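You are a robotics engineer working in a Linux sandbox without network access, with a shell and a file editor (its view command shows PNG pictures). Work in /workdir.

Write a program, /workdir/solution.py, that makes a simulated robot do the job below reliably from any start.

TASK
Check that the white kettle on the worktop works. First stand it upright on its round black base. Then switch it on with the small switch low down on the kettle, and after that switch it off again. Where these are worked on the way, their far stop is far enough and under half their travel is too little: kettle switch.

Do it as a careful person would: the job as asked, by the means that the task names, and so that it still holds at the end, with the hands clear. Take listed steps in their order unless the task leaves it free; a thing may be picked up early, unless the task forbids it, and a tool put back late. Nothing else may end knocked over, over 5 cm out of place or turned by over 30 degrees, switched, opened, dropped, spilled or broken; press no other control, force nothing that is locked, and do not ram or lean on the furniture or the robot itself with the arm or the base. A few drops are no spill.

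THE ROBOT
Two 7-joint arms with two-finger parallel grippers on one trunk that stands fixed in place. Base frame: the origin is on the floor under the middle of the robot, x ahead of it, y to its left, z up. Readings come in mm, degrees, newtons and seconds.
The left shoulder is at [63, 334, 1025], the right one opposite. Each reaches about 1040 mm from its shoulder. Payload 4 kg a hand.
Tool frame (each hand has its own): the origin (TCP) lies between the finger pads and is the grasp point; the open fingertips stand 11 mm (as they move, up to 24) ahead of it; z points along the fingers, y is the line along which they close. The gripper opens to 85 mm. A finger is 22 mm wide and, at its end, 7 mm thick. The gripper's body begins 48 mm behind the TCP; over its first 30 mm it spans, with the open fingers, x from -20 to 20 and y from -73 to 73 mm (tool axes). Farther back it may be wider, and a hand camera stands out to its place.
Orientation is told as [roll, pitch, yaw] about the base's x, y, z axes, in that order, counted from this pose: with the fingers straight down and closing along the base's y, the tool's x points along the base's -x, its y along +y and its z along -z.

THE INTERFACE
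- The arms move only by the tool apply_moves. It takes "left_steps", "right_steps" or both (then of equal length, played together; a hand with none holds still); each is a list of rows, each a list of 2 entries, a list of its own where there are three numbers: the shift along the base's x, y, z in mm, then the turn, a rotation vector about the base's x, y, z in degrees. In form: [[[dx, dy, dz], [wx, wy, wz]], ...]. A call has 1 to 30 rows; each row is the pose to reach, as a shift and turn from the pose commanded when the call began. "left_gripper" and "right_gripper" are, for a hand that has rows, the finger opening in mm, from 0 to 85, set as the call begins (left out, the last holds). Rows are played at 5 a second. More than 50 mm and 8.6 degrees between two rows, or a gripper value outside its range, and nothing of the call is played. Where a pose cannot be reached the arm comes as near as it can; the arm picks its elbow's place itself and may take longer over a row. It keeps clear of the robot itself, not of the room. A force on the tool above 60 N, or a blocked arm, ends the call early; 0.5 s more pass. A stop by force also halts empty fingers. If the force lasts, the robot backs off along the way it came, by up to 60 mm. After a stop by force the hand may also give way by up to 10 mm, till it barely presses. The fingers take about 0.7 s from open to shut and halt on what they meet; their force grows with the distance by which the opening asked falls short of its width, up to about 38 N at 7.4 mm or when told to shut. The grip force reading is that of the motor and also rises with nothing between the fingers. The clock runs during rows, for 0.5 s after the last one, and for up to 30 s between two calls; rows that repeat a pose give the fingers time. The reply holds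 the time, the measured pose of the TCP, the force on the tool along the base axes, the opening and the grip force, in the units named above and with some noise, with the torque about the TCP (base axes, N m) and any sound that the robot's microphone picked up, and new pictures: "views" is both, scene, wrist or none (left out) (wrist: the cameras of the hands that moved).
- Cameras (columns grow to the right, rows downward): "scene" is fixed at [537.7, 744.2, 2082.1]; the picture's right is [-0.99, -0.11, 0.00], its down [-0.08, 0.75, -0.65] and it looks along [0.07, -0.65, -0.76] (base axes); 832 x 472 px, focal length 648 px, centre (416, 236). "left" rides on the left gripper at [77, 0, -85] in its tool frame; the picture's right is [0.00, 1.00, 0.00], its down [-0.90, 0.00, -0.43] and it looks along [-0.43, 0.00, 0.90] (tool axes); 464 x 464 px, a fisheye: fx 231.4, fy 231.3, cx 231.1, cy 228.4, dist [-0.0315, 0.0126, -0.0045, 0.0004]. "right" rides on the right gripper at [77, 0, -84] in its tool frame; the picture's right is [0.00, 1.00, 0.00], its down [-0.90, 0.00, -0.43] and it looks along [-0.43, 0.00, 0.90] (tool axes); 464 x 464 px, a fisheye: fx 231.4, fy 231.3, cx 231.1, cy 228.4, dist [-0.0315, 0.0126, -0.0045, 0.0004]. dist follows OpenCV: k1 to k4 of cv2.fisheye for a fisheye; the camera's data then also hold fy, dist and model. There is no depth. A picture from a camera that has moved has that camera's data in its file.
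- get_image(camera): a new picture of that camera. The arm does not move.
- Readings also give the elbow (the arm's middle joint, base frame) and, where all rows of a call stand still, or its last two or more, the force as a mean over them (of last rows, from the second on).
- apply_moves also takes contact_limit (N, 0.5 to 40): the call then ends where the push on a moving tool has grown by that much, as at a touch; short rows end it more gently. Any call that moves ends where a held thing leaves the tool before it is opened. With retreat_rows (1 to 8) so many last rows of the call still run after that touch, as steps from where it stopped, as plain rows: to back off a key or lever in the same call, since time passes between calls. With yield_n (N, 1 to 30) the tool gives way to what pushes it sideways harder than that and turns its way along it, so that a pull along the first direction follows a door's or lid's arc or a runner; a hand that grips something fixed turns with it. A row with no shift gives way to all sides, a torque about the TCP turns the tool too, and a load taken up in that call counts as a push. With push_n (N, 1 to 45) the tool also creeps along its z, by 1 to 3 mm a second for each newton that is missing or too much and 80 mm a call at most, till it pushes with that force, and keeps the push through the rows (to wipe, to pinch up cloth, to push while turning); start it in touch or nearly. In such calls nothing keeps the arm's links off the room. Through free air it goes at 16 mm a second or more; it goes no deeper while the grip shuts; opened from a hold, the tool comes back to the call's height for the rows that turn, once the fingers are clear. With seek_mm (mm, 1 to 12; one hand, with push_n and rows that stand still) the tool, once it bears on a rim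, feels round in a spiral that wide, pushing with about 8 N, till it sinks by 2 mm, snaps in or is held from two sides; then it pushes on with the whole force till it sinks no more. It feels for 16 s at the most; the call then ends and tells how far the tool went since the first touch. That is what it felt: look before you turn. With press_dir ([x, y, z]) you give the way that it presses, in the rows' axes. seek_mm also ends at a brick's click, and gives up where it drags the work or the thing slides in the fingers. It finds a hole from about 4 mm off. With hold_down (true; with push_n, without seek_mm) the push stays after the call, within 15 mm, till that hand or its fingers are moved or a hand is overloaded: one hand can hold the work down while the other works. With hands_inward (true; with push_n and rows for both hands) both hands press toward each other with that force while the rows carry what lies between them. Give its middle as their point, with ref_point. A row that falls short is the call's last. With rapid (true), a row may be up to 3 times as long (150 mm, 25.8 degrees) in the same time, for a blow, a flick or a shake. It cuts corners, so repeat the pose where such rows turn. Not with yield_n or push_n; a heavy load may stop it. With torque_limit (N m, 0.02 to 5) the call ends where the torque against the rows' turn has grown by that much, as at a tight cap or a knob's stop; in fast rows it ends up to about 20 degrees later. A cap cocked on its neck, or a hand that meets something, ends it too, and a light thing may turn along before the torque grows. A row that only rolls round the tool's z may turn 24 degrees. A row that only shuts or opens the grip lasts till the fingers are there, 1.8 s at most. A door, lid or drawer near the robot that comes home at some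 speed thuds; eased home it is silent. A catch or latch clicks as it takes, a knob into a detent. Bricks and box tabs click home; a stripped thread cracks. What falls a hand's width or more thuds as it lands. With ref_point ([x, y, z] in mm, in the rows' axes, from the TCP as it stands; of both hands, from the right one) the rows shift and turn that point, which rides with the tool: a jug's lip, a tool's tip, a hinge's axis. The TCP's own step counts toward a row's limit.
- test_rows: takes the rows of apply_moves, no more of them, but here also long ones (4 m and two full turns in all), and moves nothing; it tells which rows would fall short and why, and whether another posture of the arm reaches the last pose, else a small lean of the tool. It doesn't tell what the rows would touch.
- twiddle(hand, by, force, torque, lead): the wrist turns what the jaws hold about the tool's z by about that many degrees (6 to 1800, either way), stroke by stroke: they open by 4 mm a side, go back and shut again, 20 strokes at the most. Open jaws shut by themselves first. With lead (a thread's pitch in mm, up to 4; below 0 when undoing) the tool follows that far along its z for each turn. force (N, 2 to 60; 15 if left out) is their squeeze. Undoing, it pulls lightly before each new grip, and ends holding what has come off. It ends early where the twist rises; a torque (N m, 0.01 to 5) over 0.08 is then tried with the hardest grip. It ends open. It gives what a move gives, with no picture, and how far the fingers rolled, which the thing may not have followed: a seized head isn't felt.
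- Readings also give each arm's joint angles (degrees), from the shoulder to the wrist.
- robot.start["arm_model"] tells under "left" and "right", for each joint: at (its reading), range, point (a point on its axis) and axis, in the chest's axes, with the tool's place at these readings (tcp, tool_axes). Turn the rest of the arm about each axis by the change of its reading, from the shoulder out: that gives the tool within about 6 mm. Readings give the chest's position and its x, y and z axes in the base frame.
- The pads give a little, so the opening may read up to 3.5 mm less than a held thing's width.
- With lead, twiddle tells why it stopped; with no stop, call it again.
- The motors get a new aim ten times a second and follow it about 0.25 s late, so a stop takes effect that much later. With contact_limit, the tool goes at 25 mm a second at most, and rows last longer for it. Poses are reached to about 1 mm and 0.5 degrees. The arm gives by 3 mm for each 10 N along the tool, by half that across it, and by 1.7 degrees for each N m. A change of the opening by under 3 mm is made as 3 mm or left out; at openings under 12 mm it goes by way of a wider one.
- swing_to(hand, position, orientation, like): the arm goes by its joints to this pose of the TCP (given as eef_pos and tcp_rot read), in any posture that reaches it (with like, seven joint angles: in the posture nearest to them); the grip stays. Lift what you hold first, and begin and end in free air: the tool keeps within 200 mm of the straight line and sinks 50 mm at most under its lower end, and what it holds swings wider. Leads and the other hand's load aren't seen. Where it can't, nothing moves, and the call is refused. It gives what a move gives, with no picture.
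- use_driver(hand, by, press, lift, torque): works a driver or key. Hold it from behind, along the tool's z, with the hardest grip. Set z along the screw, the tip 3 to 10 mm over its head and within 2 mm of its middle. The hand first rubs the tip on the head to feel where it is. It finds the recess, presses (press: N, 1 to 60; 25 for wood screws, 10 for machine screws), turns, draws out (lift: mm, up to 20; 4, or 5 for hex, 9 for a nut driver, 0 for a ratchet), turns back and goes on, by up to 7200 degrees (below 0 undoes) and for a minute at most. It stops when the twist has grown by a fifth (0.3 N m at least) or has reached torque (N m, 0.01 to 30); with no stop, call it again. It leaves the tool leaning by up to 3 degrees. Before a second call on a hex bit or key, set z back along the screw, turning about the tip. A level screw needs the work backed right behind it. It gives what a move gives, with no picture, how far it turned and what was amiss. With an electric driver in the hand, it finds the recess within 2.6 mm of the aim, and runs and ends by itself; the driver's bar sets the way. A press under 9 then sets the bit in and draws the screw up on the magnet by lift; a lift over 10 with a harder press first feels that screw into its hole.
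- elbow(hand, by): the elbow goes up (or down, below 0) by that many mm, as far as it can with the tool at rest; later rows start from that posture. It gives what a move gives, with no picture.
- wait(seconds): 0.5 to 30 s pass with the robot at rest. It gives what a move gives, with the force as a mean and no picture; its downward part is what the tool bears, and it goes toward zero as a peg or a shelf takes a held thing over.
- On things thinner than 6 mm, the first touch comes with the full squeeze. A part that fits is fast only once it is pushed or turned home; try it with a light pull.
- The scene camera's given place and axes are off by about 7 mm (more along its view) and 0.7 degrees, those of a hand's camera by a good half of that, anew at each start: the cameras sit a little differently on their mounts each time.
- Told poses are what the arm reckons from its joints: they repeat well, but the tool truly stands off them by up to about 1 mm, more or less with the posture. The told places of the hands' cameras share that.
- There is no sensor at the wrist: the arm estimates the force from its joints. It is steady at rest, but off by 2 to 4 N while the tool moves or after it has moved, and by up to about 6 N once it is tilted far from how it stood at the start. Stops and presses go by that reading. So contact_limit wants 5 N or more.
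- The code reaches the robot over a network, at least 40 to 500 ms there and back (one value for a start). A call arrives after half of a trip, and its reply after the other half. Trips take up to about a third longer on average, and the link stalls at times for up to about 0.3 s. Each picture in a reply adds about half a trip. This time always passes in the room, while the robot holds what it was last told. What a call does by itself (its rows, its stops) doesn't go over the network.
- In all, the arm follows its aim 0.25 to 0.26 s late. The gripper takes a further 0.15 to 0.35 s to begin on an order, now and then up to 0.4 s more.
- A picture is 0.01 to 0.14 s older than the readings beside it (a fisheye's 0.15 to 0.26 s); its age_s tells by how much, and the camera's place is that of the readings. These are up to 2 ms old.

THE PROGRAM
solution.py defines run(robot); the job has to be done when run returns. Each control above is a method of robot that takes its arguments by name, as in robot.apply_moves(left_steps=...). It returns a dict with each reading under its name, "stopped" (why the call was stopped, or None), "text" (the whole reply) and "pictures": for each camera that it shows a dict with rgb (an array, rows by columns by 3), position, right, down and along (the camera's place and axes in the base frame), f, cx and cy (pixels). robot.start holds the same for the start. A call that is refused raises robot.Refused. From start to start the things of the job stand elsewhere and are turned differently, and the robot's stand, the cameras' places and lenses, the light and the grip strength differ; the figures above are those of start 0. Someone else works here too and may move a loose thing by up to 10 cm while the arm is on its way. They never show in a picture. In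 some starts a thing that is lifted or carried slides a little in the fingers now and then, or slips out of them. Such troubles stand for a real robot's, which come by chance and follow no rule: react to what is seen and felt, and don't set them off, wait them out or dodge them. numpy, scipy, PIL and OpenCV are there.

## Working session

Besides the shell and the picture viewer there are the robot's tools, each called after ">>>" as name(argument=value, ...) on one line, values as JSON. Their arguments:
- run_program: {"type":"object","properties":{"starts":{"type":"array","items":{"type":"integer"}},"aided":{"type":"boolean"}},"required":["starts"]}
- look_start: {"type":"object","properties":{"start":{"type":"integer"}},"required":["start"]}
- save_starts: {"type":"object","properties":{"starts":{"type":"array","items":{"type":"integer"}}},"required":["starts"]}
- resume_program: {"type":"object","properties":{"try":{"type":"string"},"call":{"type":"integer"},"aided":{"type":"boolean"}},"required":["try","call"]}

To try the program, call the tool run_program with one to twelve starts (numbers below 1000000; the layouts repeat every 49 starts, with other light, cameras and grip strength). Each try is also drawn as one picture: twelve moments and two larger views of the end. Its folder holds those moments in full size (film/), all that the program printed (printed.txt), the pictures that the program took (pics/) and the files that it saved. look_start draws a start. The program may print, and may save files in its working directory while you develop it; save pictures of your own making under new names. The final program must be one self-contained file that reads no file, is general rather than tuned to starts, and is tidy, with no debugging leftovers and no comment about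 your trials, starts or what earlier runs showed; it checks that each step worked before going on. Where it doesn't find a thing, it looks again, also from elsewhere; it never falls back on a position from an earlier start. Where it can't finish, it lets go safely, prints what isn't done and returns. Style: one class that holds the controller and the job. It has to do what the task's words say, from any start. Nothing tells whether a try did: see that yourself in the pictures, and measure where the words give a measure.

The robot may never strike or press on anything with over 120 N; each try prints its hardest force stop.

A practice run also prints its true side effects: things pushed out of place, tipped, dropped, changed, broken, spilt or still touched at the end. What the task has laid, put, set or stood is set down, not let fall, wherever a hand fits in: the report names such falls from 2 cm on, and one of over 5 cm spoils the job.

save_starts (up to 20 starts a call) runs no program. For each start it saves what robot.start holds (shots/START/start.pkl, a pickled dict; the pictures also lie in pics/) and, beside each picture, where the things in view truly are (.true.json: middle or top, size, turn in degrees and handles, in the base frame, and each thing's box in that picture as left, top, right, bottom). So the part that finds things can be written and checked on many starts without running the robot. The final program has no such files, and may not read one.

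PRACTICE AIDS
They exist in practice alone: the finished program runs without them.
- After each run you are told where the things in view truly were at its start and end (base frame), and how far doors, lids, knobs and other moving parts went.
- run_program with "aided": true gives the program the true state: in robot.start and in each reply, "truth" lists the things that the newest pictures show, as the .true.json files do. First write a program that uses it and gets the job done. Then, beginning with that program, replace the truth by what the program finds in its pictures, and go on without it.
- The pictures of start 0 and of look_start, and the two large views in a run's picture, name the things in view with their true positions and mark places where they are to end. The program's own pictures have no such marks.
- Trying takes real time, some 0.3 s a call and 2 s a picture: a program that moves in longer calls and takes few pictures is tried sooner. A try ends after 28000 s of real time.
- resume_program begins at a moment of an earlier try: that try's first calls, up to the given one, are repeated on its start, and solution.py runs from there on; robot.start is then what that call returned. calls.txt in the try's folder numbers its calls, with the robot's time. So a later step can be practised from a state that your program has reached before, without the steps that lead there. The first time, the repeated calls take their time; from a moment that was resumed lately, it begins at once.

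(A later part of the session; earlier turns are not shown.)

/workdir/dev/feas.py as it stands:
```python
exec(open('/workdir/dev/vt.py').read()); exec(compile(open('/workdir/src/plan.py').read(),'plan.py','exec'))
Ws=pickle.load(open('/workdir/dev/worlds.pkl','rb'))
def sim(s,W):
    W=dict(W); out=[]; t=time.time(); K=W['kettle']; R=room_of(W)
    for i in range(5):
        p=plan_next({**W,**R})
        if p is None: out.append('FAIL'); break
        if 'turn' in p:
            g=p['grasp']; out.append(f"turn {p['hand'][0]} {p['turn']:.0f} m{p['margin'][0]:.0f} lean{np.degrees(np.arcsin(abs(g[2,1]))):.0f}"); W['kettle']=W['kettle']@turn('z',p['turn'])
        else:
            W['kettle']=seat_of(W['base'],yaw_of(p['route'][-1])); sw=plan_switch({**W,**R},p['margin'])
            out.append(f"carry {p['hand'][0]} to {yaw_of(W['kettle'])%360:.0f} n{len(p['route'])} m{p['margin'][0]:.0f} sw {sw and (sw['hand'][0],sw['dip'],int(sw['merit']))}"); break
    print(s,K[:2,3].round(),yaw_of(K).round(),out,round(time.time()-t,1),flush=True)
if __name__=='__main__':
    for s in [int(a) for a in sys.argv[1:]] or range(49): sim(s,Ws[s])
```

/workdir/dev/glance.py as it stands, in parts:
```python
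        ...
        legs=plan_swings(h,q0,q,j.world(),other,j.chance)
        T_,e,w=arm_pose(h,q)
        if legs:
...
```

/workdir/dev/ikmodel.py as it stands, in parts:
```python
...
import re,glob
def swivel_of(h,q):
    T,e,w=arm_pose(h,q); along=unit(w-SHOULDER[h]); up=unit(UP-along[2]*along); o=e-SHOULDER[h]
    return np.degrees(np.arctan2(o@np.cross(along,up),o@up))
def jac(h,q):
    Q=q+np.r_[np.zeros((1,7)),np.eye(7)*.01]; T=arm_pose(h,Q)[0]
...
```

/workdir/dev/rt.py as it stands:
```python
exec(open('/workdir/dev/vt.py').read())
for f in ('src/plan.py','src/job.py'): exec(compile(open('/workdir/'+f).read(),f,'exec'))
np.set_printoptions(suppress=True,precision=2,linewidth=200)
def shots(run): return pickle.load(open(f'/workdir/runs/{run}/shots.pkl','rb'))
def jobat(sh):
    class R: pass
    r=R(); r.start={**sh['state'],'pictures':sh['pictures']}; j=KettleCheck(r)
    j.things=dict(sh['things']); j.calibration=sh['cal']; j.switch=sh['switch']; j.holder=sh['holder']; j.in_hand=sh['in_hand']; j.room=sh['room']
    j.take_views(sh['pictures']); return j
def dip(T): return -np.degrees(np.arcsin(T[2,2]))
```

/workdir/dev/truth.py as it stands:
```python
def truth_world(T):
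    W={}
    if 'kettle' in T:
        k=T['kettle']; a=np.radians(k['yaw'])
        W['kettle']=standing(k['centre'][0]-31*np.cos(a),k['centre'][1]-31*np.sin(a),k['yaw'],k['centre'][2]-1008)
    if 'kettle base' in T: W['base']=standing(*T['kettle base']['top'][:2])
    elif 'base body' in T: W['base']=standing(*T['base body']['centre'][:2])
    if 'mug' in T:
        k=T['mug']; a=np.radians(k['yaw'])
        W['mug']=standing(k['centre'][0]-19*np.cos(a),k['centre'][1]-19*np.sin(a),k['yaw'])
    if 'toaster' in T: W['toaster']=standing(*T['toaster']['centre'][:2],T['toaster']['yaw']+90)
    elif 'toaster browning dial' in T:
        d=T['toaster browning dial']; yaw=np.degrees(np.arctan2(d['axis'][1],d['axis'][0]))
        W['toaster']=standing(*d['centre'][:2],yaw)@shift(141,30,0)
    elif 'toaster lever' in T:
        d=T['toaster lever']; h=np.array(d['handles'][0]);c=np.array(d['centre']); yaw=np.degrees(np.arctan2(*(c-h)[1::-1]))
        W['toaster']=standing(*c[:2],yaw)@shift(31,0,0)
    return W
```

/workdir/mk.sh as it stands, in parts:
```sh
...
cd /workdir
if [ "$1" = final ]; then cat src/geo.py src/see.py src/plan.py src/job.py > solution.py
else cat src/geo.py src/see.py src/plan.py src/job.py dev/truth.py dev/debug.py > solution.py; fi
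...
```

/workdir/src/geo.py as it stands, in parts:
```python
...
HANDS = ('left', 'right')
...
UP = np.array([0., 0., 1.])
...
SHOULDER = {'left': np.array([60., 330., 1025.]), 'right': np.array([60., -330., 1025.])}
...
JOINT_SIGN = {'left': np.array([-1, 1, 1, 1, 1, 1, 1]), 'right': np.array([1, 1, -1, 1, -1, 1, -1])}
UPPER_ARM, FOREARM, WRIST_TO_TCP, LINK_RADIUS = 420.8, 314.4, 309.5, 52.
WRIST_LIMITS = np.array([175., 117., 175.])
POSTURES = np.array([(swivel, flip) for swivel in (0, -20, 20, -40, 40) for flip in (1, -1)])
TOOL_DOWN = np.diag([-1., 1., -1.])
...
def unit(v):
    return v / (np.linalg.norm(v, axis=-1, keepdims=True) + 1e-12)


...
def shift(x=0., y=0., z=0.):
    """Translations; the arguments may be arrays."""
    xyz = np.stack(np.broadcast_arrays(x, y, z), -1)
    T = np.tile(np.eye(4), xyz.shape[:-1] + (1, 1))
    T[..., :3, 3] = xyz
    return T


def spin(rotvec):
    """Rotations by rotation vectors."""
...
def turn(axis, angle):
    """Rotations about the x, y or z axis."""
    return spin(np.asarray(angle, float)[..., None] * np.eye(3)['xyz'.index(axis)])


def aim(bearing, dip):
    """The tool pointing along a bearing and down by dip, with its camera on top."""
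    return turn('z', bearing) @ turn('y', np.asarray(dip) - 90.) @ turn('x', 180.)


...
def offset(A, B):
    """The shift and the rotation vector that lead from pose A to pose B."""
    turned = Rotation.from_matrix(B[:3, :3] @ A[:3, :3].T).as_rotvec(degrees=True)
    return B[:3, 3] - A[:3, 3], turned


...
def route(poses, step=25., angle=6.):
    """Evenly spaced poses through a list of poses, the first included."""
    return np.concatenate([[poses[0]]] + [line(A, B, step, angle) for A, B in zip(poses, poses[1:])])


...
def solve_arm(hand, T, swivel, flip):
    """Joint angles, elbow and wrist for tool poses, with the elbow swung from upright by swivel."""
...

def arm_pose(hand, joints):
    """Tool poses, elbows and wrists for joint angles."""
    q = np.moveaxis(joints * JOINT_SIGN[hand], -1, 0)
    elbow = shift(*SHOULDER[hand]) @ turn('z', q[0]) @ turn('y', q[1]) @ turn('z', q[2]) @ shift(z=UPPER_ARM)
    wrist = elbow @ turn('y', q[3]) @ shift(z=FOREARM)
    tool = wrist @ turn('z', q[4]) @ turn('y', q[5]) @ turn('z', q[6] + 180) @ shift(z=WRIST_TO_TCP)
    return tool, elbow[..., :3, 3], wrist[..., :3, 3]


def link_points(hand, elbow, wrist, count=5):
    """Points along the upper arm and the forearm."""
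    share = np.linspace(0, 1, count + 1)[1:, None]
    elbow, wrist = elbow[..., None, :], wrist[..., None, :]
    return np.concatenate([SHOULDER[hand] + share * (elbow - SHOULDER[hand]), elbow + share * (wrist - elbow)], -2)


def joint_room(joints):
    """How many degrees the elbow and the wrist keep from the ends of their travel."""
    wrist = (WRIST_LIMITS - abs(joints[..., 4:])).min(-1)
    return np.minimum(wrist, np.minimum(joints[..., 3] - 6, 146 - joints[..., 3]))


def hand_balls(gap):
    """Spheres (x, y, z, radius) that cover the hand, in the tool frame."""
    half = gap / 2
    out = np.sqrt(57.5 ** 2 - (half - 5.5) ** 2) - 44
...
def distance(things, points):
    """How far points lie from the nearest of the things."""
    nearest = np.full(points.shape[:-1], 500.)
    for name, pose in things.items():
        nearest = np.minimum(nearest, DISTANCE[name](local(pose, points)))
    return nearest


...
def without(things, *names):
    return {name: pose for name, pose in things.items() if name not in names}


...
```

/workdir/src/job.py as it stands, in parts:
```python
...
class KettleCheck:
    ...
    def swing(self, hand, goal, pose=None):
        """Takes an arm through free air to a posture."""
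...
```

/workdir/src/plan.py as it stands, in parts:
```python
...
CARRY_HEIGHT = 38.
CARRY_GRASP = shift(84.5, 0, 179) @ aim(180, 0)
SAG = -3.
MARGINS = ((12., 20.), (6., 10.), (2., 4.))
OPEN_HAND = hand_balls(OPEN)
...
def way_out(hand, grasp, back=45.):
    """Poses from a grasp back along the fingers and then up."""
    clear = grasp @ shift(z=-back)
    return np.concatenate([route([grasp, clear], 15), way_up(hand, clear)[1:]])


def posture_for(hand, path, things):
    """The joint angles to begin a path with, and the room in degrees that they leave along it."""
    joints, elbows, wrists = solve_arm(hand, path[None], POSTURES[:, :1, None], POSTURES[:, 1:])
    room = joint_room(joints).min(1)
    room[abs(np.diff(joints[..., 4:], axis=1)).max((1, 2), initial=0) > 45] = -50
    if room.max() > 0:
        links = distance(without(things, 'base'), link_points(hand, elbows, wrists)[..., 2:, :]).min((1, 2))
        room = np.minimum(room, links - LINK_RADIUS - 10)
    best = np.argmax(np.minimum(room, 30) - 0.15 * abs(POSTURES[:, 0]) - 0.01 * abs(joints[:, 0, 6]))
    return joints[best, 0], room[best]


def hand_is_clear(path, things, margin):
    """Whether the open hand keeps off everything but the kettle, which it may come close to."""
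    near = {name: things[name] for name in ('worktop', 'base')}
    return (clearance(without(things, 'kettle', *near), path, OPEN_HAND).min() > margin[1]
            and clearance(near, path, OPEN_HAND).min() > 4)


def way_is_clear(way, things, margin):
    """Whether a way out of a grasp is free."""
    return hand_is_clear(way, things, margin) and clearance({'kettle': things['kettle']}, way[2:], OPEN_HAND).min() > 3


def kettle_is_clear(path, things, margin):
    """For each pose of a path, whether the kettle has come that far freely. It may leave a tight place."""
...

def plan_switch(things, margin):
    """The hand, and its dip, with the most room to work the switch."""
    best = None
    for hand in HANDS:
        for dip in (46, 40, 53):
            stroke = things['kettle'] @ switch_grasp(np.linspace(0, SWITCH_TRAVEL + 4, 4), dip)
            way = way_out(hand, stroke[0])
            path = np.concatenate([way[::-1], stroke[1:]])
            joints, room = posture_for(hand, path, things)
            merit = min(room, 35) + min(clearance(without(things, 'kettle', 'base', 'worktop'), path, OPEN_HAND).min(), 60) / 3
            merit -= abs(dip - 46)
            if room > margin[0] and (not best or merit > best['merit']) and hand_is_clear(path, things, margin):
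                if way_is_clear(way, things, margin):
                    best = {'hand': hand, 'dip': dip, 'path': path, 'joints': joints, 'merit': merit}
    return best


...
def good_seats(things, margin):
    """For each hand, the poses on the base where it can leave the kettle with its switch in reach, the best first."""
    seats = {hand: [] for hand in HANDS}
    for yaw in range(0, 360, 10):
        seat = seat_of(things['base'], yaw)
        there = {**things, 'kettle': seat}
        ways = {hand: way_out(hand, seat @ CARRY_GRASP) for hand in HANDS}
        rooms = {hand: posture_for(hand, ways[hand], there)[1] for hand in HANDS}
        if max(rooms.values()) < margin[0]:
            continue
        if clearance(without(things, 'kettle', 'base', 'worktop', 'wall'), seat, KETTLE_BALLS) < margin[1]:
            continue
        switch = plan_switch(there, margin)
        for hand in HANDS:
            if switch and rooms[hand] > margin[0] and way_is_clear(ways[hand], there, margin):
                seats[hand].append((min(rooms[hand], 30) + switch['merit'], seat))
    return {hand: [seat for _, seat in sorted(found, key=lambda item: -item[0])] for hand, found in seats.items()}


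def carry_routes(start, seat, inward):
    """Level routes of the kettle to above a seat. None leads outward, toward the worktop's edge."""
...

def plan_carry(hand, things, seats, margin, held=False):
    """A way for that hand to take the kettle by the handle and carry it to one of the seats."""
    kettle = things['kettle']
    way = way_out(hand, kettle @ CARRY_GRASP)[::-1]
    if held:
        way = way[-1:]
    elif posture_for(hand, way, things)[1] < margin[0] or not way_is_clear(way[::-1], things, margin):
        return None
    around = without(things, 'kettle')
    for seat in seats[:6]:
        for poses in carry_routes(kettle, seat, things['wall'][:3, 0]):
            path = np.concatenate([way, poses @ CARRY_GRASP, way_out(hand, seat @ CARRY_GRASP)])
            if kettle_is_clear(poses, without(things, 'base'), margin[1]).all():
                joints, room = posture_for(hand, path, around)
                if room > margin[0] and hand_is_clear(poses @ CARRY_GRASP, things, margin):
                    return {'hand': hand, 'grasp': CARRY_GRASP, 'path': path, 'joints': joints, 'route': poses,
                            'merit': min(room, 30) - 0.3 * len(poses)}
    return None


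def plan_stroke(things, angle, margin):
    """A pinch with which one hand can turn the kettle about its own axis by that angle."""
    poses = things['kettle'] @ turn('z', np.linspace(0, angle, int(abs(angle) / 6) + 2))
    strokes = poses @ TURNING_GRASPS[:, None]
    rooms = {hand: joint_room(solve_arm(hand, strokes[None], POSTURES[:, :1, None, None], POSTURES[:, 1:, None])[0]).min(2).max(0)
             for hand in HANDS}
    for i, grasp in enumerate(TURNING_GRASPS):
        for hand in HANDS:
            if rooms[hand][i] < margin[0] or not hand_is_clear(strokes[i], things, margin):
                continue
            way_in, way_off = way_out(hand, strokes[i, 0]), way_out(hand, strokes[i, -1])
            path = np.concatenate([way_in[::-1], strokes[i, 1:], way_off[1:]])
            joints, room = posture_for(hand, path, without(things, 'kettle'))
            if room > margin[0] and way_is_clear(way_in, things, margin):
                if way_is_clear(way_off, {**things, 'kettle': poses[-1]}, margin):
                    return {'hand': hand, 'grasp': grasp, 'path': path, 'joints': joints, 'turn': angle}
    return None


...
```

```bash
cd /workdir && python3 - <<'E'
g=open('src/geo.py').read()
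g=g.replace('''    return spin(np.asarray(angle, float)[..., None] * np.eye(3)['xyz'.index(axis)])
''','''    i, j = {'x': (1, 2), 'y': (2, 0), 'z': (0, 1)}[axis]
    sin, cos = np.sin(np.radians(angle)), np.cos(np.radians(angle))
    T = np.tile(np.eye(4), sin.shape + (1, 1))
    T[..., i, i], T[..., i, j], T[..., j, i], T[..., j, j] = cos, -sin, sin, cos
    return T
''')
g=g.replace("for swivel in (0, -20, 20, -40, 40) for flip","for swivel in range(-80, 81, 20) for flip")
a=g.index("def arm_pose"); b=g.index("def link_points")
g=g[:a]+'''def arm_pose(hand, joints):
    """Tool poses, elbows, wrists and the joints' axes for joint angles."""
    frames = [shift(*SHOULDER[hand])]
    angles = np.moveaxis(joints * JOINT_SIGN[hand], -1, 0)
    for axis, angle, length in zip('zyzyzyz', angles, (0, 0, UPPER_ARM, FOREARM, 0, 0, WRIST_TO_TCP)):
        frames.append(frames[-1] @ turn(axis, angle))
        frames[-1][..., :3, 3] += length * frames[-1][..., :3, 2]
    axes = np.stack([frame[..., :3, 2 - i % 2] for i, frame in enumerate(frames[1:])], -2) * JOINT_SIGN[hand][:, None]
    return frames[-1] * [-1, -1, 1, 1], frames[3][..., :3, 3], frames[4][..., :3, 3], axes


def track_arm(hand, joints, path):
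    """The joint angles along a path, which the robot follows from each posture with the least motion."""
    track = [joints]
    for T in np.repeat(path[1:], 2, 0):
        tool, elbow, wrist, axes = arm_pose(hand, joints)
        pivots = np.stack(3 * [SHOULDER[hand] + 0 * elbow] + [elbow] + 3 * [wrist], 1)
        J = np.concatenate([np.cross(axes, tool[:, None, :3, 3] - pivots) / WRIST_TO_TCP, axes], -1)
        error = np.column_stack([(T - tool)[:, :3, 3] / WRIST_TO_TCP, np.cross(tool[:, :3, :3], T[:3, :3], axis=-2).sum(-1) / 2])
        joints = joints + np.degrees(J @ np.linalg.solve(np.swapaxes(J, 1, 2) @ J + 1e-4 * np.eye(6), error[..., None]))[..., 0]
        track.append(joints)
    return np.stack(track[::2], 1)


'''+g[b:]
g=g.replace('''    """How many degrees the elbow and the wrist keep from the ends of their travel."""
    wrist = (WRIST_LIMITS - abs(joints[..., 4:])).min(-1)
    return np.minimum(wrist, np.minimum(joints[..., 3] - 6, 146 - joints[..., 3]))''','''    """How many degrees the joints keep from the ends of their travel."""
    return np.minimum(JOINT_RANGE[1] - joints, joints - JOINT_RANGE[0]).min(-1)''')
g=g.replace("WRIST_LIMITS = np.array([175., 117., 175.])","JOINT_RANGE = np.array([(-175, -45, -175, 6, -175, -117, -175), (175, 126, 175, 145, 175, 117, 175)])")
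open('src/geo.py','w').write(g)

p=open('src/plan.py').read()
a=p.index("def posture_for"); b=p.index("def hand_is_clear")
p=p[:a]+'''def posture_rooms(hand, joints, things, loaded):
    """For joint angles along a path, how much they keep from their limits, from the things and from overload.

    One wrist joint alone cannot hold the kettle out level, so its axis has to be askew to the load.
    """
    tool, elbow, wrist, axes = arm_pose(hand, joints)
    room = joint_room(joints)
    load = abs(axes[..., 4:6, :] @ np.cross(UP, tool[..., :3, 2])[..., None]).max((-1, -2))
    room = np.where(loaded, np.minimum(room, 100 * (WRIST_STRENGTH - load)), room).min(1)
    room[abs(np.diff(joints[..., 4:], axis=1)).max((1, 2), initial=0) > 40] = -50
    if room.max() > 0:
        links = distance(without(things, 'base'), link_points(hand, elbow, wrist)[..., 2:, :]).min((1, 2))
        room = np.minimum(room, links - LINK_RADIUS - 10)
    return room


def posture_for(hand, path, things, loaded=False, need=None):
    """The joint angles to begin a path with, and the room that they leave along it.

    The elbow is taken to keep its swing. Where that comes near the needed room, the way that it drifts is worked out.
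    """
    joints = solve_arm(hand, path[None], POSTURES[:, :1, None], POSTURES[:, 1:])[0]
    room = posture_rooms(hand, joints, things, loaded)
    if need is not None and room.max() > need - 3:
        joints = track_arm(hand, joints[:, 0], path)
        room = posture_rooms(hand, joints, things, loaded)
    inward = np.maximum(POSTURES[:, 0] * np.sign(SHOULDER[hand][1]), 0)
    liking = -0.06 * abs(POSTURES[:, 0]) - 0.1 * inward - 0.01 * abs(joints[:, 0, 4:]).sum(1)
    best = np.argmax(np.minimum(room, 25) + liking + 100 * (room > (need or 0)))
    return joints[best, 0], room[best]


'''+p[b:]
p=p.replace("CARRY_GRASP = shift(84.5, 0, 179) @ aim(180, 0)","CARRY_GRASP = shift(88, 0, 153) @ aim(180, 0)\nWRIST_STRENGTH = 0.92")
p=p.replace("SAG = -3.\n","SAG = -1.\n")
p=p.replace("def plan_switch(things, margin):","def plan_switch(things, margin, roughly=False):")
p=p.replace("""            joints, room = posture_for(hand, path, things)
            merit = min(room, 35)""","""            joints, room = posture_for(hand, path, things, need=None if roughly else margin[0])
            merit = min(room, 35)""").replace("switch = plan_switch(there, margin)","switch = plan_switch(there, margin, roughly=True)")
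p=p.replace("rooms = {hand: posture_for(hand, ways[hand], there)[1] for hand in HANDS}","rooms = {hand: posture_for(hand, ways[hand], there, np.arange(len(ways[hand])) < 1)[1] for hand in HANDS}")
a=p.index("def plan_carry"); b=p.index("def plan_stroke")
p=p[:a]+'''def plan_carry(hand, things, seats, margin):
    """A way for that hand to take the kettle by the handle and carry it to one of the seats."""
    kettle, around = things['kettle'], without(things, 'kettle')
    way_in = way_out(hand, kettle @ CARRY_GRASP)[::-1]
    if posture_for(hand, way_in[::-1], things, np.arange(len(way_in)) < 1)[1] < margin[0]:
        return None
    if not way_is_clear(way_in[::-1], things, margin):
        return None
    for seat in seats:
        way_off = way_out(hand, seat @ CARRY_GRASP)
        for poses in carry_routes(kettle, seat, things['wall'][:3, 0]):
            if kettle_is_clear(poses, without(things, 'base'), margin[1]).all() and hand_is_clear(poses @ CARRY_GRASP, things, margin):
                path = np.concatenate([way_in, poses @ CARRY_GRASP, way_off])
                step = np.arange(len(path)) - len(way_in)
                joints, room = posture_for(hand, path, around, (step >= -1) & (step <= len(poses)), margin[0])
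                if room > margin[0]:
                    return {'hand': hand, 'grasp': CARRY_GRASP, 'path': path, 'joints': joints, 'route': poses,
                            'merit': min(room, 30) - 0.3 * len(poses)}
                break
    return None


'''+p[b:]
p=p.replace("joints, room = posture_for(hand, path, without(things, 'kettle'))","joints, room = posture_for(hand, path, without(things, 'kettle'), need=margin[0])")
open('src/plan.py','w').write(p)
f=open('dev/feas.py').read()
f=f.replace("""n{len(p['route'])}""","""sw{swivel_of(p['hand'],p['joints']):.0f} n{len(p['route'])}""").replace("def sim(",'''def swivel_of(h,q):
    T,e,w,_=arm_pose(h,q); along=unit(w-SHOULDER[h]); up=unit(UP-along[2]*along); o=e-SHOULDER[h]
    return np.degrees(np.arctan2(o@np.cross(along,up),o@up))
def sim(''')
open('dev/feas.py','w').write(f)
E
sed -i 's/T_,e,w=arm_pose/T_,e,w,_=arm_pose/' dev/glance.py
python3 - <<'E'
exec(open('/workdir/dev/rt.py').read())
q=np.array([[20,48,28,45,-56,62,-34.]]); T=arm_pose('left',q)[0][0]
print(solve_arm('left',T,23.,1)[0])
B=shift(-100,50,30)@T@turn('x',20); P=route([T,B]); t=time.time(); tr=track_arm('left',q,P); print(time.time()-t,len(P),tr[0,-1],offset(arm_pose('left',tr[0,-1])[0],B))
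tr=track_arm('right',q,route([arm_pose('right',q)[0][0],B:=shift(-100,50,30)@arm_pose('right',q)[0][0]@turn('x',20)]));print(offset(arm_pose('right',tr[0,-1])[0],B))
E
(python3 dev/feas.py $(seq 0 24) > out/f1.txt &  python3 dev/feas.py $(seq 25 48) > out/f2.txt; wait); cat out/f1.txt out/f2.txt | cut -c1-170
```

```text
[ 20.16  48.06  28.5   45.   -56.43  62.15 -33.89]
0.0019779205322265625 6 [ 24.17  42.8   35.87  39.78 -41.53  85.02 -45.1 ] (array([ 0., -0., -0.]), array([ 0.,  0., -0.]))
(array([-0.02,  0.05, -0.07]), array([-0.  ,  0.01,  0.01]))
0 [ 554. -189.] -79.0 ['turn r -40 m6 lean0', 'turn r 20 m6 lean0', 'turn r -20 m6 lean0', 'turn r 20 m6 lean0', 'turn r -20 m6 lean0'] 5.3
1 [597. -69.] 2.0 ['turn r 150 m2 lean15', "carry r to 190 sw-0 n17 m2 sw ('l', 46, 55)"] 3.1
2 [760.   2.] 44.0 ['turn l 100 m6 lean45', "carry l to 180 sw20 n16 m6 sw ('l', 46, 54)"] 1.6
3 [ 507. -201.] -79.0 ['turn r -150 m2 lean0', "carry l to 200 sw-20 n23 m2 sw ('l', 46, 55)"] 3.3
4 [778. -25.] 171.0 ["carry r to 200 sw20 n12 m12 sw ('l', 46, 49)"] 0.3
5 [636. -24.] -80.0 ['turn r -80 m6 lean0', "carry l to 200 sw-0 n16 m6 sw ('l', 46, 55)"] 1.7
6 [640. -86.] -101.0 ['FAIL'] 1.5
7 [ 530. -246.] -75.0 ['turn r -150 m12 lean0', 'turn r 20 m12 lean0', 'turn r -20 m12 lean0', 'turn r 20 m12 lean0', 'turn r -20 m12 lean0'] 2.4
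8 [615. -49.] -96.0 ['turn r -120 m6 lean0', 'turn l 20 m6 lean0', 'turn l -20 m6 lean0', 'turn l 20 m6 lean0', 'turn l -20 m6 lean0'] 5.6
9 [653. -34.] 177.0 ['turn l -30 m12 lean0', 'turn l 20 m12 lean0', 'turn l -20 m12 lean0', 'turn l 20 m12 lean0', 'turn l -20 m12 lean0'] 2.2
10 [600.   7.] 138.0 ['turn l 20 m2 lean0', 'turn l -20 m2 lean0', 'turn l 20 m2 lean0', 'turn l -20 m2 lean0', 'turn l 20 m2 lean0'] 6.7
11 [ 506. -240.] 68.0 ['turn l 60 m6 lean0', "carry l to 190 sw-20 n25 m6 sw ('l', 46, 48)"] 2.0
12 [658. -54.] -89.0 ['turn r -80 m12 lean0', "carry l to 190 sw0 n13 m12 sw ('l', 46, 55)"] 0.9
13 [578.  26.] -66.0 ['turn r -30 m2 lean0', 'turn r 20 m2 lean0', 'turn r -20 m2 lean0', 'turn r 20 m2 lean0', 'turn r -20 m2 lean0'] 6.7
14 [486. 333.] 51.0 ['turn l -150 m2 lean0', 'turn l 20 m2 lean0', 'turn l -20 m2 lean0', 'turn l 20 m2 lean0', 'turn l -20 m2 lean0'] 6.9
15 [598.   6.] 162.0 ['turn l -30 m2 lean0', 'turn l 20 m2 lean0', 'turn l -20 m2 lean0', 'turn l 20 m2 lean0', 'turn l -20 m2 lean0'] 6.3
16 [638.  28.] -55.0 ['turn l -150 m6 lean75', "carry r to 180 sw-0 n12 m6 sw ('l', 46, 52)"] 2.3
17 [ 722. -109.] 88.0 ['turn l 100 m2 lean0', "carry r to 200 sw20 n12 m2 sw ('l', 46, 20)"] 2.2
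18 [643.  51.] -159.0 ["carry l to 200 sw-0 n16 m6 sw ('l', 46, 55)"] 0.7
19 [760.  79.] 144.0 ['turn l 20 m12 lean0', 'turn l 20 m12 lean0', 'turn l -10 m12 lean0', "carry r to 190 sw-0 n8 m12 sw ('l', 46, 46)"] 1.8
20 [ 553. -126.] 14.0 ['turn r 120 m2 lean0', 'turn l -20 m2 lean0', 'turn l 20 m2 lean0', 'turn l -20 m2 lean0', 'turn l 20 m2 lean0'] 7.6
21 [ 699. -140.] 2.0 ['turn r 84 m12 lean15', 'turn l 60 m12 lean0', "carry r to 180 sw0 n13 m12 sw ('l', 46, 46)"] 1.9
22 [706. -16.] 172.0 ['turn l -20 m12 lean0', 'turn l 20 m12 lean0', 'turn l -20 m12 lean0', 'turn l 20 m12 lean0', 'turn l -20 m12 lean0'] 2.2
23 [ 617. -114.] 109.0 ['turn r 150 m2 lean0', 'turn r -20 m2 lean0', 'turn r 20 m2 lean0', 'turn r -20 m2 lean0', 'turn r 20 m2 lean0'] 5.8
24 [751. -68.] 171.0 ["carry l to 200 sw-20 n14 m12 sw ('l', 46, 50)"] 0.3
25 [ 645. -109.] 2.0 ['turn l 140 m6 lean90', "carry l to 190 sw-20 n16 m6 sw ('l', 46, 49)"] 1.7
26 [717.  15.] -101.0 ['turn r -100 m6 lean0', "carry l to 170 sw-40 n13 m6 sw ('l', 46, 31)"] 2.0
27 [ 563. -142.] 82.0 ['turn l 50 m2 lean0', 'turn l 20 m2 lean0', "carry l to 190 sw-20 n20 m2 sw ('l', 46, 55)"] 4.3
28 [702.  25.] -94.0 ['turn r -70 m12 lean0', "carry r to 200 sw20 n13 m12 sw ('l', 46, 55)"] 0.9
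29 [625. -72.] -114.0 ['turn r -80 m6 lean0', 'turn l 20 m6 lean0', 'turn l -20 m6 lean0', 'turn l 20 m6 lean0', 'turn l -20 m6 lean0'] 4.1
30 [800.  -6.] 4.0 ['FAIL'] 5.0
31 [530.  32.] 29.0 ['turn l -120 m2 lean0', "carry r to 230 sw0 n23 m2 sw ('l', 46, 55)"] 3.9
32 [651. -24.] 148.0 ['turn r 60 m12 lean0', 'turn r -20 m12 lean0', 'turn r 20 m12 lean0', 'turn r -20 m12 lean0', 'turn r 20 m12 lean0'] 2.1
33 [616.   3.] 98.0 ['turn l 120 m6 lean0', 'turn r -20 m6 lean0', 'turn r 20 m6 lean0', 'turn r -20 m6 lean0', 'turn r 20 m6 lean0'] 4.1
34 [619. -35.] -142.0 ['FAIL'] 1.0
35 [ 556. -103.] 13.0 ['turn r 120 m2 lean0', 'turn l -20 m2 lean0', 'turn l 20 m2 lean0', 'turn l -20 m2 lean0', 'turn l 20 m2 lean0'] 7.7
36 [ 672. -122.] 157.0 ['FAIL'] 1.2
37 [762.  36.] -34.0 ['turn r -78 m12 lean45', 'turn r -70 m12 lean0', "carry r to 190 sw20 n9 m12 sw ('l', 46, 45)"] 2.1
38 [569. -33.] -81.0 ['turn r -20 m2 lean0', "carry r to 220 sw0 n20 m2 sw ('l', 46, 44)"] 2.5
39 [520.  32.] -55.0 ['turn r -50 m2 lean0', 'turn r 20 m2 lean0', 'turn r -20 m2 lean0', 'turn r 20 m2 lean0', 'turn r -20 m2 lean0'] 6.2
40 [ 517. -172.] -11.0 ['turn r 140 m2 lean0', 'turn l -20 m2 lean0', 'turn l 20 m2 lean0', 'turn l -20 m2 lean0', 'turn l 20 m2 lean0'] 7.9
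41 [595. -89.] -4.0 ['turn r 140 m2 lean0', 'turn l 20 m2 lean0', "carry l to 180 sw-20 n17 m2 sw ('l', 46, 55)"] 4.4
42 [542. -33.] -11.0 ['turn l -90 m2 lean0', "carry r to 220 sw-0 n20 m2 sw ('l', 46, 39)"] 2.7
43 [599. 476.] 29.0 ['FAIL'] 1.0
44 [567.  -4.] 6.0 ['FAIL'] 1.5
45 [598. -83.] 168.0 ["carry l to 170 sw-20 n13 m2 sw ('l', 46, 52)"] 1.3
46 [ 561. -122.] 5.0 ['turn r 130 m2 lean0', 'turn l -20 m2 lean0', 'turn l 20 m2 lean0', 'turn l -20 m2 lean0', 'turn l 20 m2 lean0'] 7.7
47 [613.  68.] -79.0 ['FAIL'] 2.0
48 [ 677. -120.] 152.0 ['turn r 20 m12 lean0', 'turn r 20 m12 lean0', "carry l to 200 sw-0 n18 m12 sw ('l', 46, 55)"] 1.2
```

```bash
cd /workdir; cat mk.sh; wc -l src/*.py dev/*.py; cat src/geo.py
```

```text
#!/bin/sh
cd /workdir
if [ "$1" = final ]; then cat src/geo.py src/see.py src/plan.py src/job.py > solution.py
else cat src/geo.py src/see.py src/plan.py src/job.py dev/truth.py dev/debug.py > solution.py; fi
python3 -m py_compile solution.py
   279 src/geo.py
   361 src/job.py
   300 src/plan.py
   396 src/see.py
    43 dev/common.py
    48 dev/debug.py
    17 dev/exp1.py
    19 dev/exp2.py
    32 dev/exp3.py
    23 dev/exp4.py
    38 dev/exp5.py
    23 dev/exp6.py
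    96 dev/exp7.py
    20 dev/exp8.py
    18 dev/feas.py
    18 dev/glance.py
    26 dev/ikmodel.py
    20 dev/kin.py
    67 dev/lib.py
    11 dev/list.py
    17 dev/mont.py
    10 dev/rt.py
   357 dev/see_shape.py
    77 dev/shapefit.py
    18 dev/truth.py
    30 dev/vt.py
    12 dev/z.py
  2376 total
"""Stand the kettle on its base, switch it on, and switch it off again.

Lengths are in mm, angles in degrees, and a pose is a 4x4 matrix in the robot's base frame.
"""
import warnings

import cv2
import numpy as np
from scipy.spatial.transform import Rotation

HANDS = ('left', 'right')
OTHER = {'left': 'right', 'right': 'left'}
UP = np.array([0., 0., 1.])

# The arms.
SHOULDER = {'left': np.array([60., 330., 1025.]), 'right': np.array([60., -330., 1025.])}
SHOULDER_BALLS = np.array([(60, y, z, 55) for y in (330, -330) for z in range(745, 1026, 56)], float)
JOINT_SIGN = {'left': np.array([-1, 1, 1, 1, 1, 1, 1]), 'right': np.array([1, 1, -1, 1, -1, 1, -1])}
UPPER_ARM, FOREARM, WRIST_TO_TCP, LINK_RADIUS = 420.8, 314.4, 309.5, 52.
JOINT_RANGE = np.array([(-175, -45, -175, 6, -175, -117, -175), (175, 126, 175, 145, 175, 117, 175)])
POSTURES = np.array([(swivel, flip) for swivel in range(-80, 81, 20) for flip in (1, -1)])
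TOOL_DOWN = np.diag([-1., 1., -1.])

# The things. The kettle's frame lies in the middle of its foot, with x toward the handle.
WORKTOP = 910.
SEAT = 16.
HANDLE = np.array([(58, 0, 179), (96, 0, 179), (114, 0, 171), (122, 0, 153), (126.5, 0, 73),
                   (117, 0, 50), (94, 0, 40), (72, 0, 40)], float)
HANDLE_RADIUS = 11.5
SWITCH_BEARING, SWITCH_PIVOT, SWITCH_TRAVEL = -60., (72., 0., 22.), 14.


# ---------------------------------------------------------------- poses

def unit(v):
    return v / (np.linalg.norm(v, axis=-1, keepdims=True) + 1e-12)


def wrap(angle):
    return (np.asarray(angle) + 180) % 360 - 180


def shift(x=0., y=0., z=0.):
    """Translations; the arguments may be arrays."""
    xyz = np.stack(np.broadcast_arrays(x, y, z), -1)
    T = np.tile(np.eye(4), xyz.shape[:-1] + (1, 1))
    T[..., :3, 3] = xyz
    return T


def spin(rotvec):
    """Rotations by rotation vectors."""
    rotvec = np.asarray(rotvec, float)
    T = np.tile(np.eye(4), rotvec.shape[:-1] + (1, 1))
    R = Rotation.from_rotvec(rotvec.reshape(-1, 3), degrees=True).as_matrix()
    T[..., :3, :3] = R.reshape(rotvec.shape[:-1] + (3, 3))
    return T


def turn(axis, angle):
    """Rotations about the x, y or z axis."""
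    i, j = {'x': (1, 2), 'y': (2, 0), 'z': (0, 1)}[axis]
    sin, cos = np.sin(np.radians(angle)), np.cos(np.radians(angle))
    T = np.tile(np.eye(4), sin.shape + (1, 1))
    T[..., i, i], T[..., i, j], T[..., j, i], T[..., j, j] = cos, -sin, sin, cos
    return T


def aim(bearing, dip):
    """The tool pointing along a bearing and down by dip, with its camera on top."""
    return turn('z', bearing) @ turn('y', np.asarray(dip) - 90.) @ turn('x', 180.)


def standing(x, y, yaw=0., height=0.):
    return shift(x, y, WORKTOP + height) @ turn('z', yaw)


def told_angles(T):
    """A tool's orientation as the robot tells it."""
    with warnings.catch_warnings():
        warnings.simplefilter('ignore')
        return Rotation.from_matrix(T[:3, :3] @ TOOL_DOWN).as_euler('xyz', degrees=True).tolist()


def yaw_of(T):
    return np.degrees(np.arctan2(T[..., 1, 0], T[..., 0, 0]))


def tilt_of(T):
    return np.degrees(np.arccos(np.clip(T[..., 2, 2], -1, 1)))


def place(T, points):
    """Points of the frame T in its parent frame."""
    return points @ np.swapaxes(T[..., :3, :3], -1, -2) + T[..., None, :3, 3]


def local(T, points):
    """Points of the parent frame in the frame T."""
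    return (points - T[:3, 3]) @ T[:3, :3]


def offset(A, B):
    """The shift and the rotation vector that lead from pose A to pose B."""
    turned = Rotation.from_matrix(B[:3, :3] @ A[:3, :3].T).as_rotvec(degrees=True)
    return B[:3, 3] - A[:3, 3], turned


def line(A, B, step=25., angle=6.):
    """Evenly spaced poses from A (left out) to B."""
    moved, turned = offset(A, B)
    count = max(1, int(np.ceil(max(np.linalg.norm(moved) / step, np.linalg.norm(turned) / angle))))
    share = np.arange(1, count + 1)[:, None] / count
    T = spin(share * turned) @ A
    T[:, :3, 3] = A[:3, 3] + share * moved
    return T


def route(poses, step=25., angle=6.):
    """Evenly spaced poses through a list of poses, the first included."""
    return np.concatenate([[poses[0]]] + [line(A, B, step, angle) for A, B in zip(poses, poses[1:])])


def switch_frame(angle):
    """The switch's frame in the kettle's: on its pivot, with x along the paddle."""
    return turn('z', SWITCH_BEARING) @ shift(*SWITCH_PIVOT) @ turn('y', angle)


# ---------------------------------------------------------------- the robot's body

def euler_zyz(M, sign):
    middle = sign * np.arccos(np.clip(M[..., 2, 2], -1, 1))
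    return np.degrees(np.stack([np.arctan2(sign * M[..., 1, 2], sign * M[..., 0, 2]), middle,
                                np.arctan2(sign * M[..., 2, 1], -sign * M[..., 2, 0])], -1))


def solve_arm(hand, T, swivel, flip):
    """Joint angles, elbow and wrist for tool poses, with the elbow swung from upright by swivel."""
    wrist = T[..., :3, 3] - WRIST_TO_TCP * T[..., :3, 2]
    span = np.linalg.norm(wrist - SHOULDER[hand], axis=-1, keepdims=True)
    along = (wrist - SHOULDER[hand]) / span
    span = np.clip(span, UPPER_ARM - FOREARM + 1, UPPER_ARM + FOREARM - 0.01)
    ahead = (UPPER_ARM ** 2 - FOREARM ** 2 + span ** 2) / (2 * span)
    up = unit(UP - along[..., 2:] * along)
    swivel = np.radians(swivel)
    out = np.cos(swivel) * up + np.sin(swivel) * np.cross(along, up)
    elbow = ahead * along + np.sqrt(UPPER_ARM ** 2 - ahead ** 2) * out
    upper, fore = unit(elbow), unit(span * along - elbow)
    hinge = unit(np.cross(upper, fore))
    upper_axes = np.stack([np.cross(hinge, upper), hinge, upper], -1)
    fore_axes = np.stack([np.cross(hinge, fore), hinge, fore], -1)
    first, second = euler_zyz(upper_axes, 1), euler_zyz(upper_axes, -1)
    joints = np.concatenate([
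        np.where(abs(first[..., 2:]) < 90, first, second),
        np.degrees(np.arccos((upper * fore).sum(-1, keepdims=True))),
        euler_zyz(np.swapaxes(fore_axes, -1, -2) @ T[..., :3, :3] * [-1, -1, 1], flip)], -1)
    return joints * JOINT_SIGN[hand], SHOULDER[hand] + elbow, wrist


def arm_pose(hand, joints):
    """Tool poses, elbows, wrists and the joints' axes for joint angles."""
    frames = [shift(*SHOULDER[hand])]
    angles = np.moveaxis(joints * JOINT_SIGN[hand], -1, 0)
    for axis, angle, length in zip('zyzyzyz', angles, (0, 0, UPPER_ARM, FOREARM, 0, 0, WRIST_TO_TCP)):
        frames.append(frames[-1] @ turn(axis, angle))
        frames[-1][..., :3, 3] += length * frames[-1][..., :3, 2]
    axes = np.stack([frame[..., :3, 2 - i % 2] for i, frame in enumerate(frames[1:])], -2) * JOINT_SIGN[hand][:, None]
    return frames[-1] * [-1, -1, 1, 1], frames[3][..., :3, 3], frames[4][..., :3, 3], axes


def track_arm(hand, joints, path):
    """The joint angles along a path, which the robot follows from each posture with the least motion."""
    track = [joints]
    for T in np.repeat(path[1:], 2, 0):
        tool, elbow, wrist, axes = arm_pose(hand, joints)
        pivots = np.stack(3 * [SHOULDER[hand] + 0 * elbow] + [elbow] + 3 * [wrist], 1)
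        J = np.concatenate([np.cross(axes, tool[:, None, :3, 3] - pivots) / WRIST_TO_TCP, axes], -1)
        error = np.column_stack([(T - tool)[:, :3, 3] / WRIST_TO_TCP, np.cross(tool[:, :3, :3], T[:3, :3], axis=-2).sum(-1) / 2])
        joints = joints + np.degrees(J @ np.linalg.solve(np.swapaxes(J, 1, 2) @ J + 1e-4 * np.eye(6), error[..., None]))[..., 0]
        track.append(joints)
    return np.stack(track[::2], 1)


def link_points(hand, elbow, wrist, count=5):
    """Points along the upper arm and the forearm."""
    share = np.linspace(0, 1, count + 1)[1:, None]
    elbow, wrist = elbow[..., None, :], wrist[..., None, :]
    return np.concatenate([SHOULDER[hand] + share * (elbow - SHOULDER[hand]), elbow + share * (wrist - elbow)], -2)


def joint_room(joints):
    """How many degrees the joints keep from the ends of their travel."""
    return np.minimum(JOINT_RANGE[1] - joints, joints - JOINT_RANGE[0]).min(-1)


def hand_balls(gap):
    """Spheres (x, y, z, radius) that cover the hand, in the tool frame."""
    half = gap / 2
    out = np.sqrt(57.5 ** 2 - (half - 5.5) ** 2) - 44
    finger = [(x, half + 5, out + z, 6) for x in (-5, 5) for z in (5, -7, -19)]
    finger += [(x, half + 7.5, out - 33.5, 6.5) for x in (-13, 13)]
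    finger += [(x, half / 2 + 10, out / 2 - 55, 7) for x in (-13, 13)]
    finger += [(0, half + 20, out - 40, 14), (0, half / 2 + 40, out - 62, 15), (0, 52, -82, 20),
               (-8, 7, -57, 9), (8, 7, -57, 9), (-16, 14, -84, 22), (16, 14, -84, 22), (80, 8, -98, 27), (60, 25, -150, 33)]
    finger = np.array(finger)
    middle = [(0, 0, -112, 40), (-42, 0, -100, 25), (0, 0, -150, 46), (0, 0, -190, 46),
              (0, 0, -230, 46), (0, 0, -270, 48), (0, 0, -WRIST_TO_TCP, 54)]
    return np.concatenate([finger, finger * [1, -1, 1, 1], middle])


# ---------------------------------------------------------------- distances to the things

def box_distance(p, centre, half):
    d = abs(p - centre) - half
    return np.linalg.norm(np.maximum(d, 0), axis=-1) + np.minimum(d.max(-1), 0)


def can_distance(p, x, radius, top, taper=0.):
    side = np.hypot(p[..., 0] - x, p[..., 1]) - radius + taper * np.clip(p[..., 2], 0, top)
    above = np.maximum(p[..., 2] - top, -p[..., 2])
    return np.hypot(np.maximum(side, 0), np.maximum(above, 0)) + np.minimum(np.maximum(side, above), 0)


def tube_distance(p, chain, radius):
    nearest = np.inf
    for a, b in zip(np.asarray(chain, float), np.asarray(chain, float)[1:]):
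        share = np.clip((p - a) @ (b - a) / ((b - a) @ (b - a)), 0, 1)
        nearest = np.minimum(nearest, np.linalg.norm(p - a - share[..., None] * (b - a), axis=-1))
    return nearest - radius


def kettle_distance(p):
    paddle = box_distance(local(turn('z', SWITCH_BEARING), p), (102, 0, 18), (24, 13, 7))
    return np.minimum.reduce([
        can_distance(p, 0, 79, 203, 0.092), can_distance(p, -13, 12, 226), paddle,
        tube_distance(p, [(-50, 0, 165), (-68, 0, 188)], 14), tube_distance(p, HANDLE, HANDLE_RADIUS)])


def toaster_distance(p):
    return np.minimum(box_distance(p, (0, 0, 85), (115, 65, 85)) - 20,
                      box_distance(p, (-145, 0, 100), (20, 22, 75)))


DISTANCE = {'kettle': kettle_distance,
            'toaster': toaster_distance,
            'base': lambda p: can_distance(p, 0, 90, 22),
            'mug': lambda p: np.minimum(can_distance(p, 0, 42, 96), box_distance(p, (56, 0, 55), (22, 22, 35))),
            'wall': lambda p: -p[..., 0],
            'worktop': lambda p: p[..., 2],
            'mast': lambda p: np.hypot(p[..., 0], p[..., 1]) - 50}


def distance(things, points):
    """How far points lie from the nearest of the things."""
    nearest = np.full(points.shape[:-1], 500.)
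    for name, pose in things.items():
        nearest = np.minimum(nearest, DISTANCE[name](local(pose, points)))
    return nearest


def clearance(things, T, balls):
    """How far the spheres of a frame at the poses T keep from the things."""
    return (distance(things, place(T, balls[:, :3])) - balls[:, 3]).min(-1)


def without(things, *names):
    return {name: pose for name, pose in things.items() if name not in names}


def kettle_balls():
    """Spheres that cover the kettle's outline."""
    ring = [(r * np.cos(a), r * np.sin(a), z, 10) for r, z in ((68, 10), (62, 80), (56, 150), (52, 195))
            for a in np.radians(np.arange(0, 360, 22.5))]
    paddle = place(turn('z', SWITCH_BEARING), np.array([(120, -7, 22), (120, 7, 22), (102, 0, 22)]))
    bar = np.concatenate([HANDLE[1:-1], np.linspace(HANDLE[3], HANDLE[4], 5)[1:-1]])
    return np.concatenate([ring, [(*p, 7) for p in paddle], [(*p, HANDLE_RADIUS) for p in bar], [(-68, 0, 188, 14)]])


KETTLE_BALLS = kettle_balls()
```

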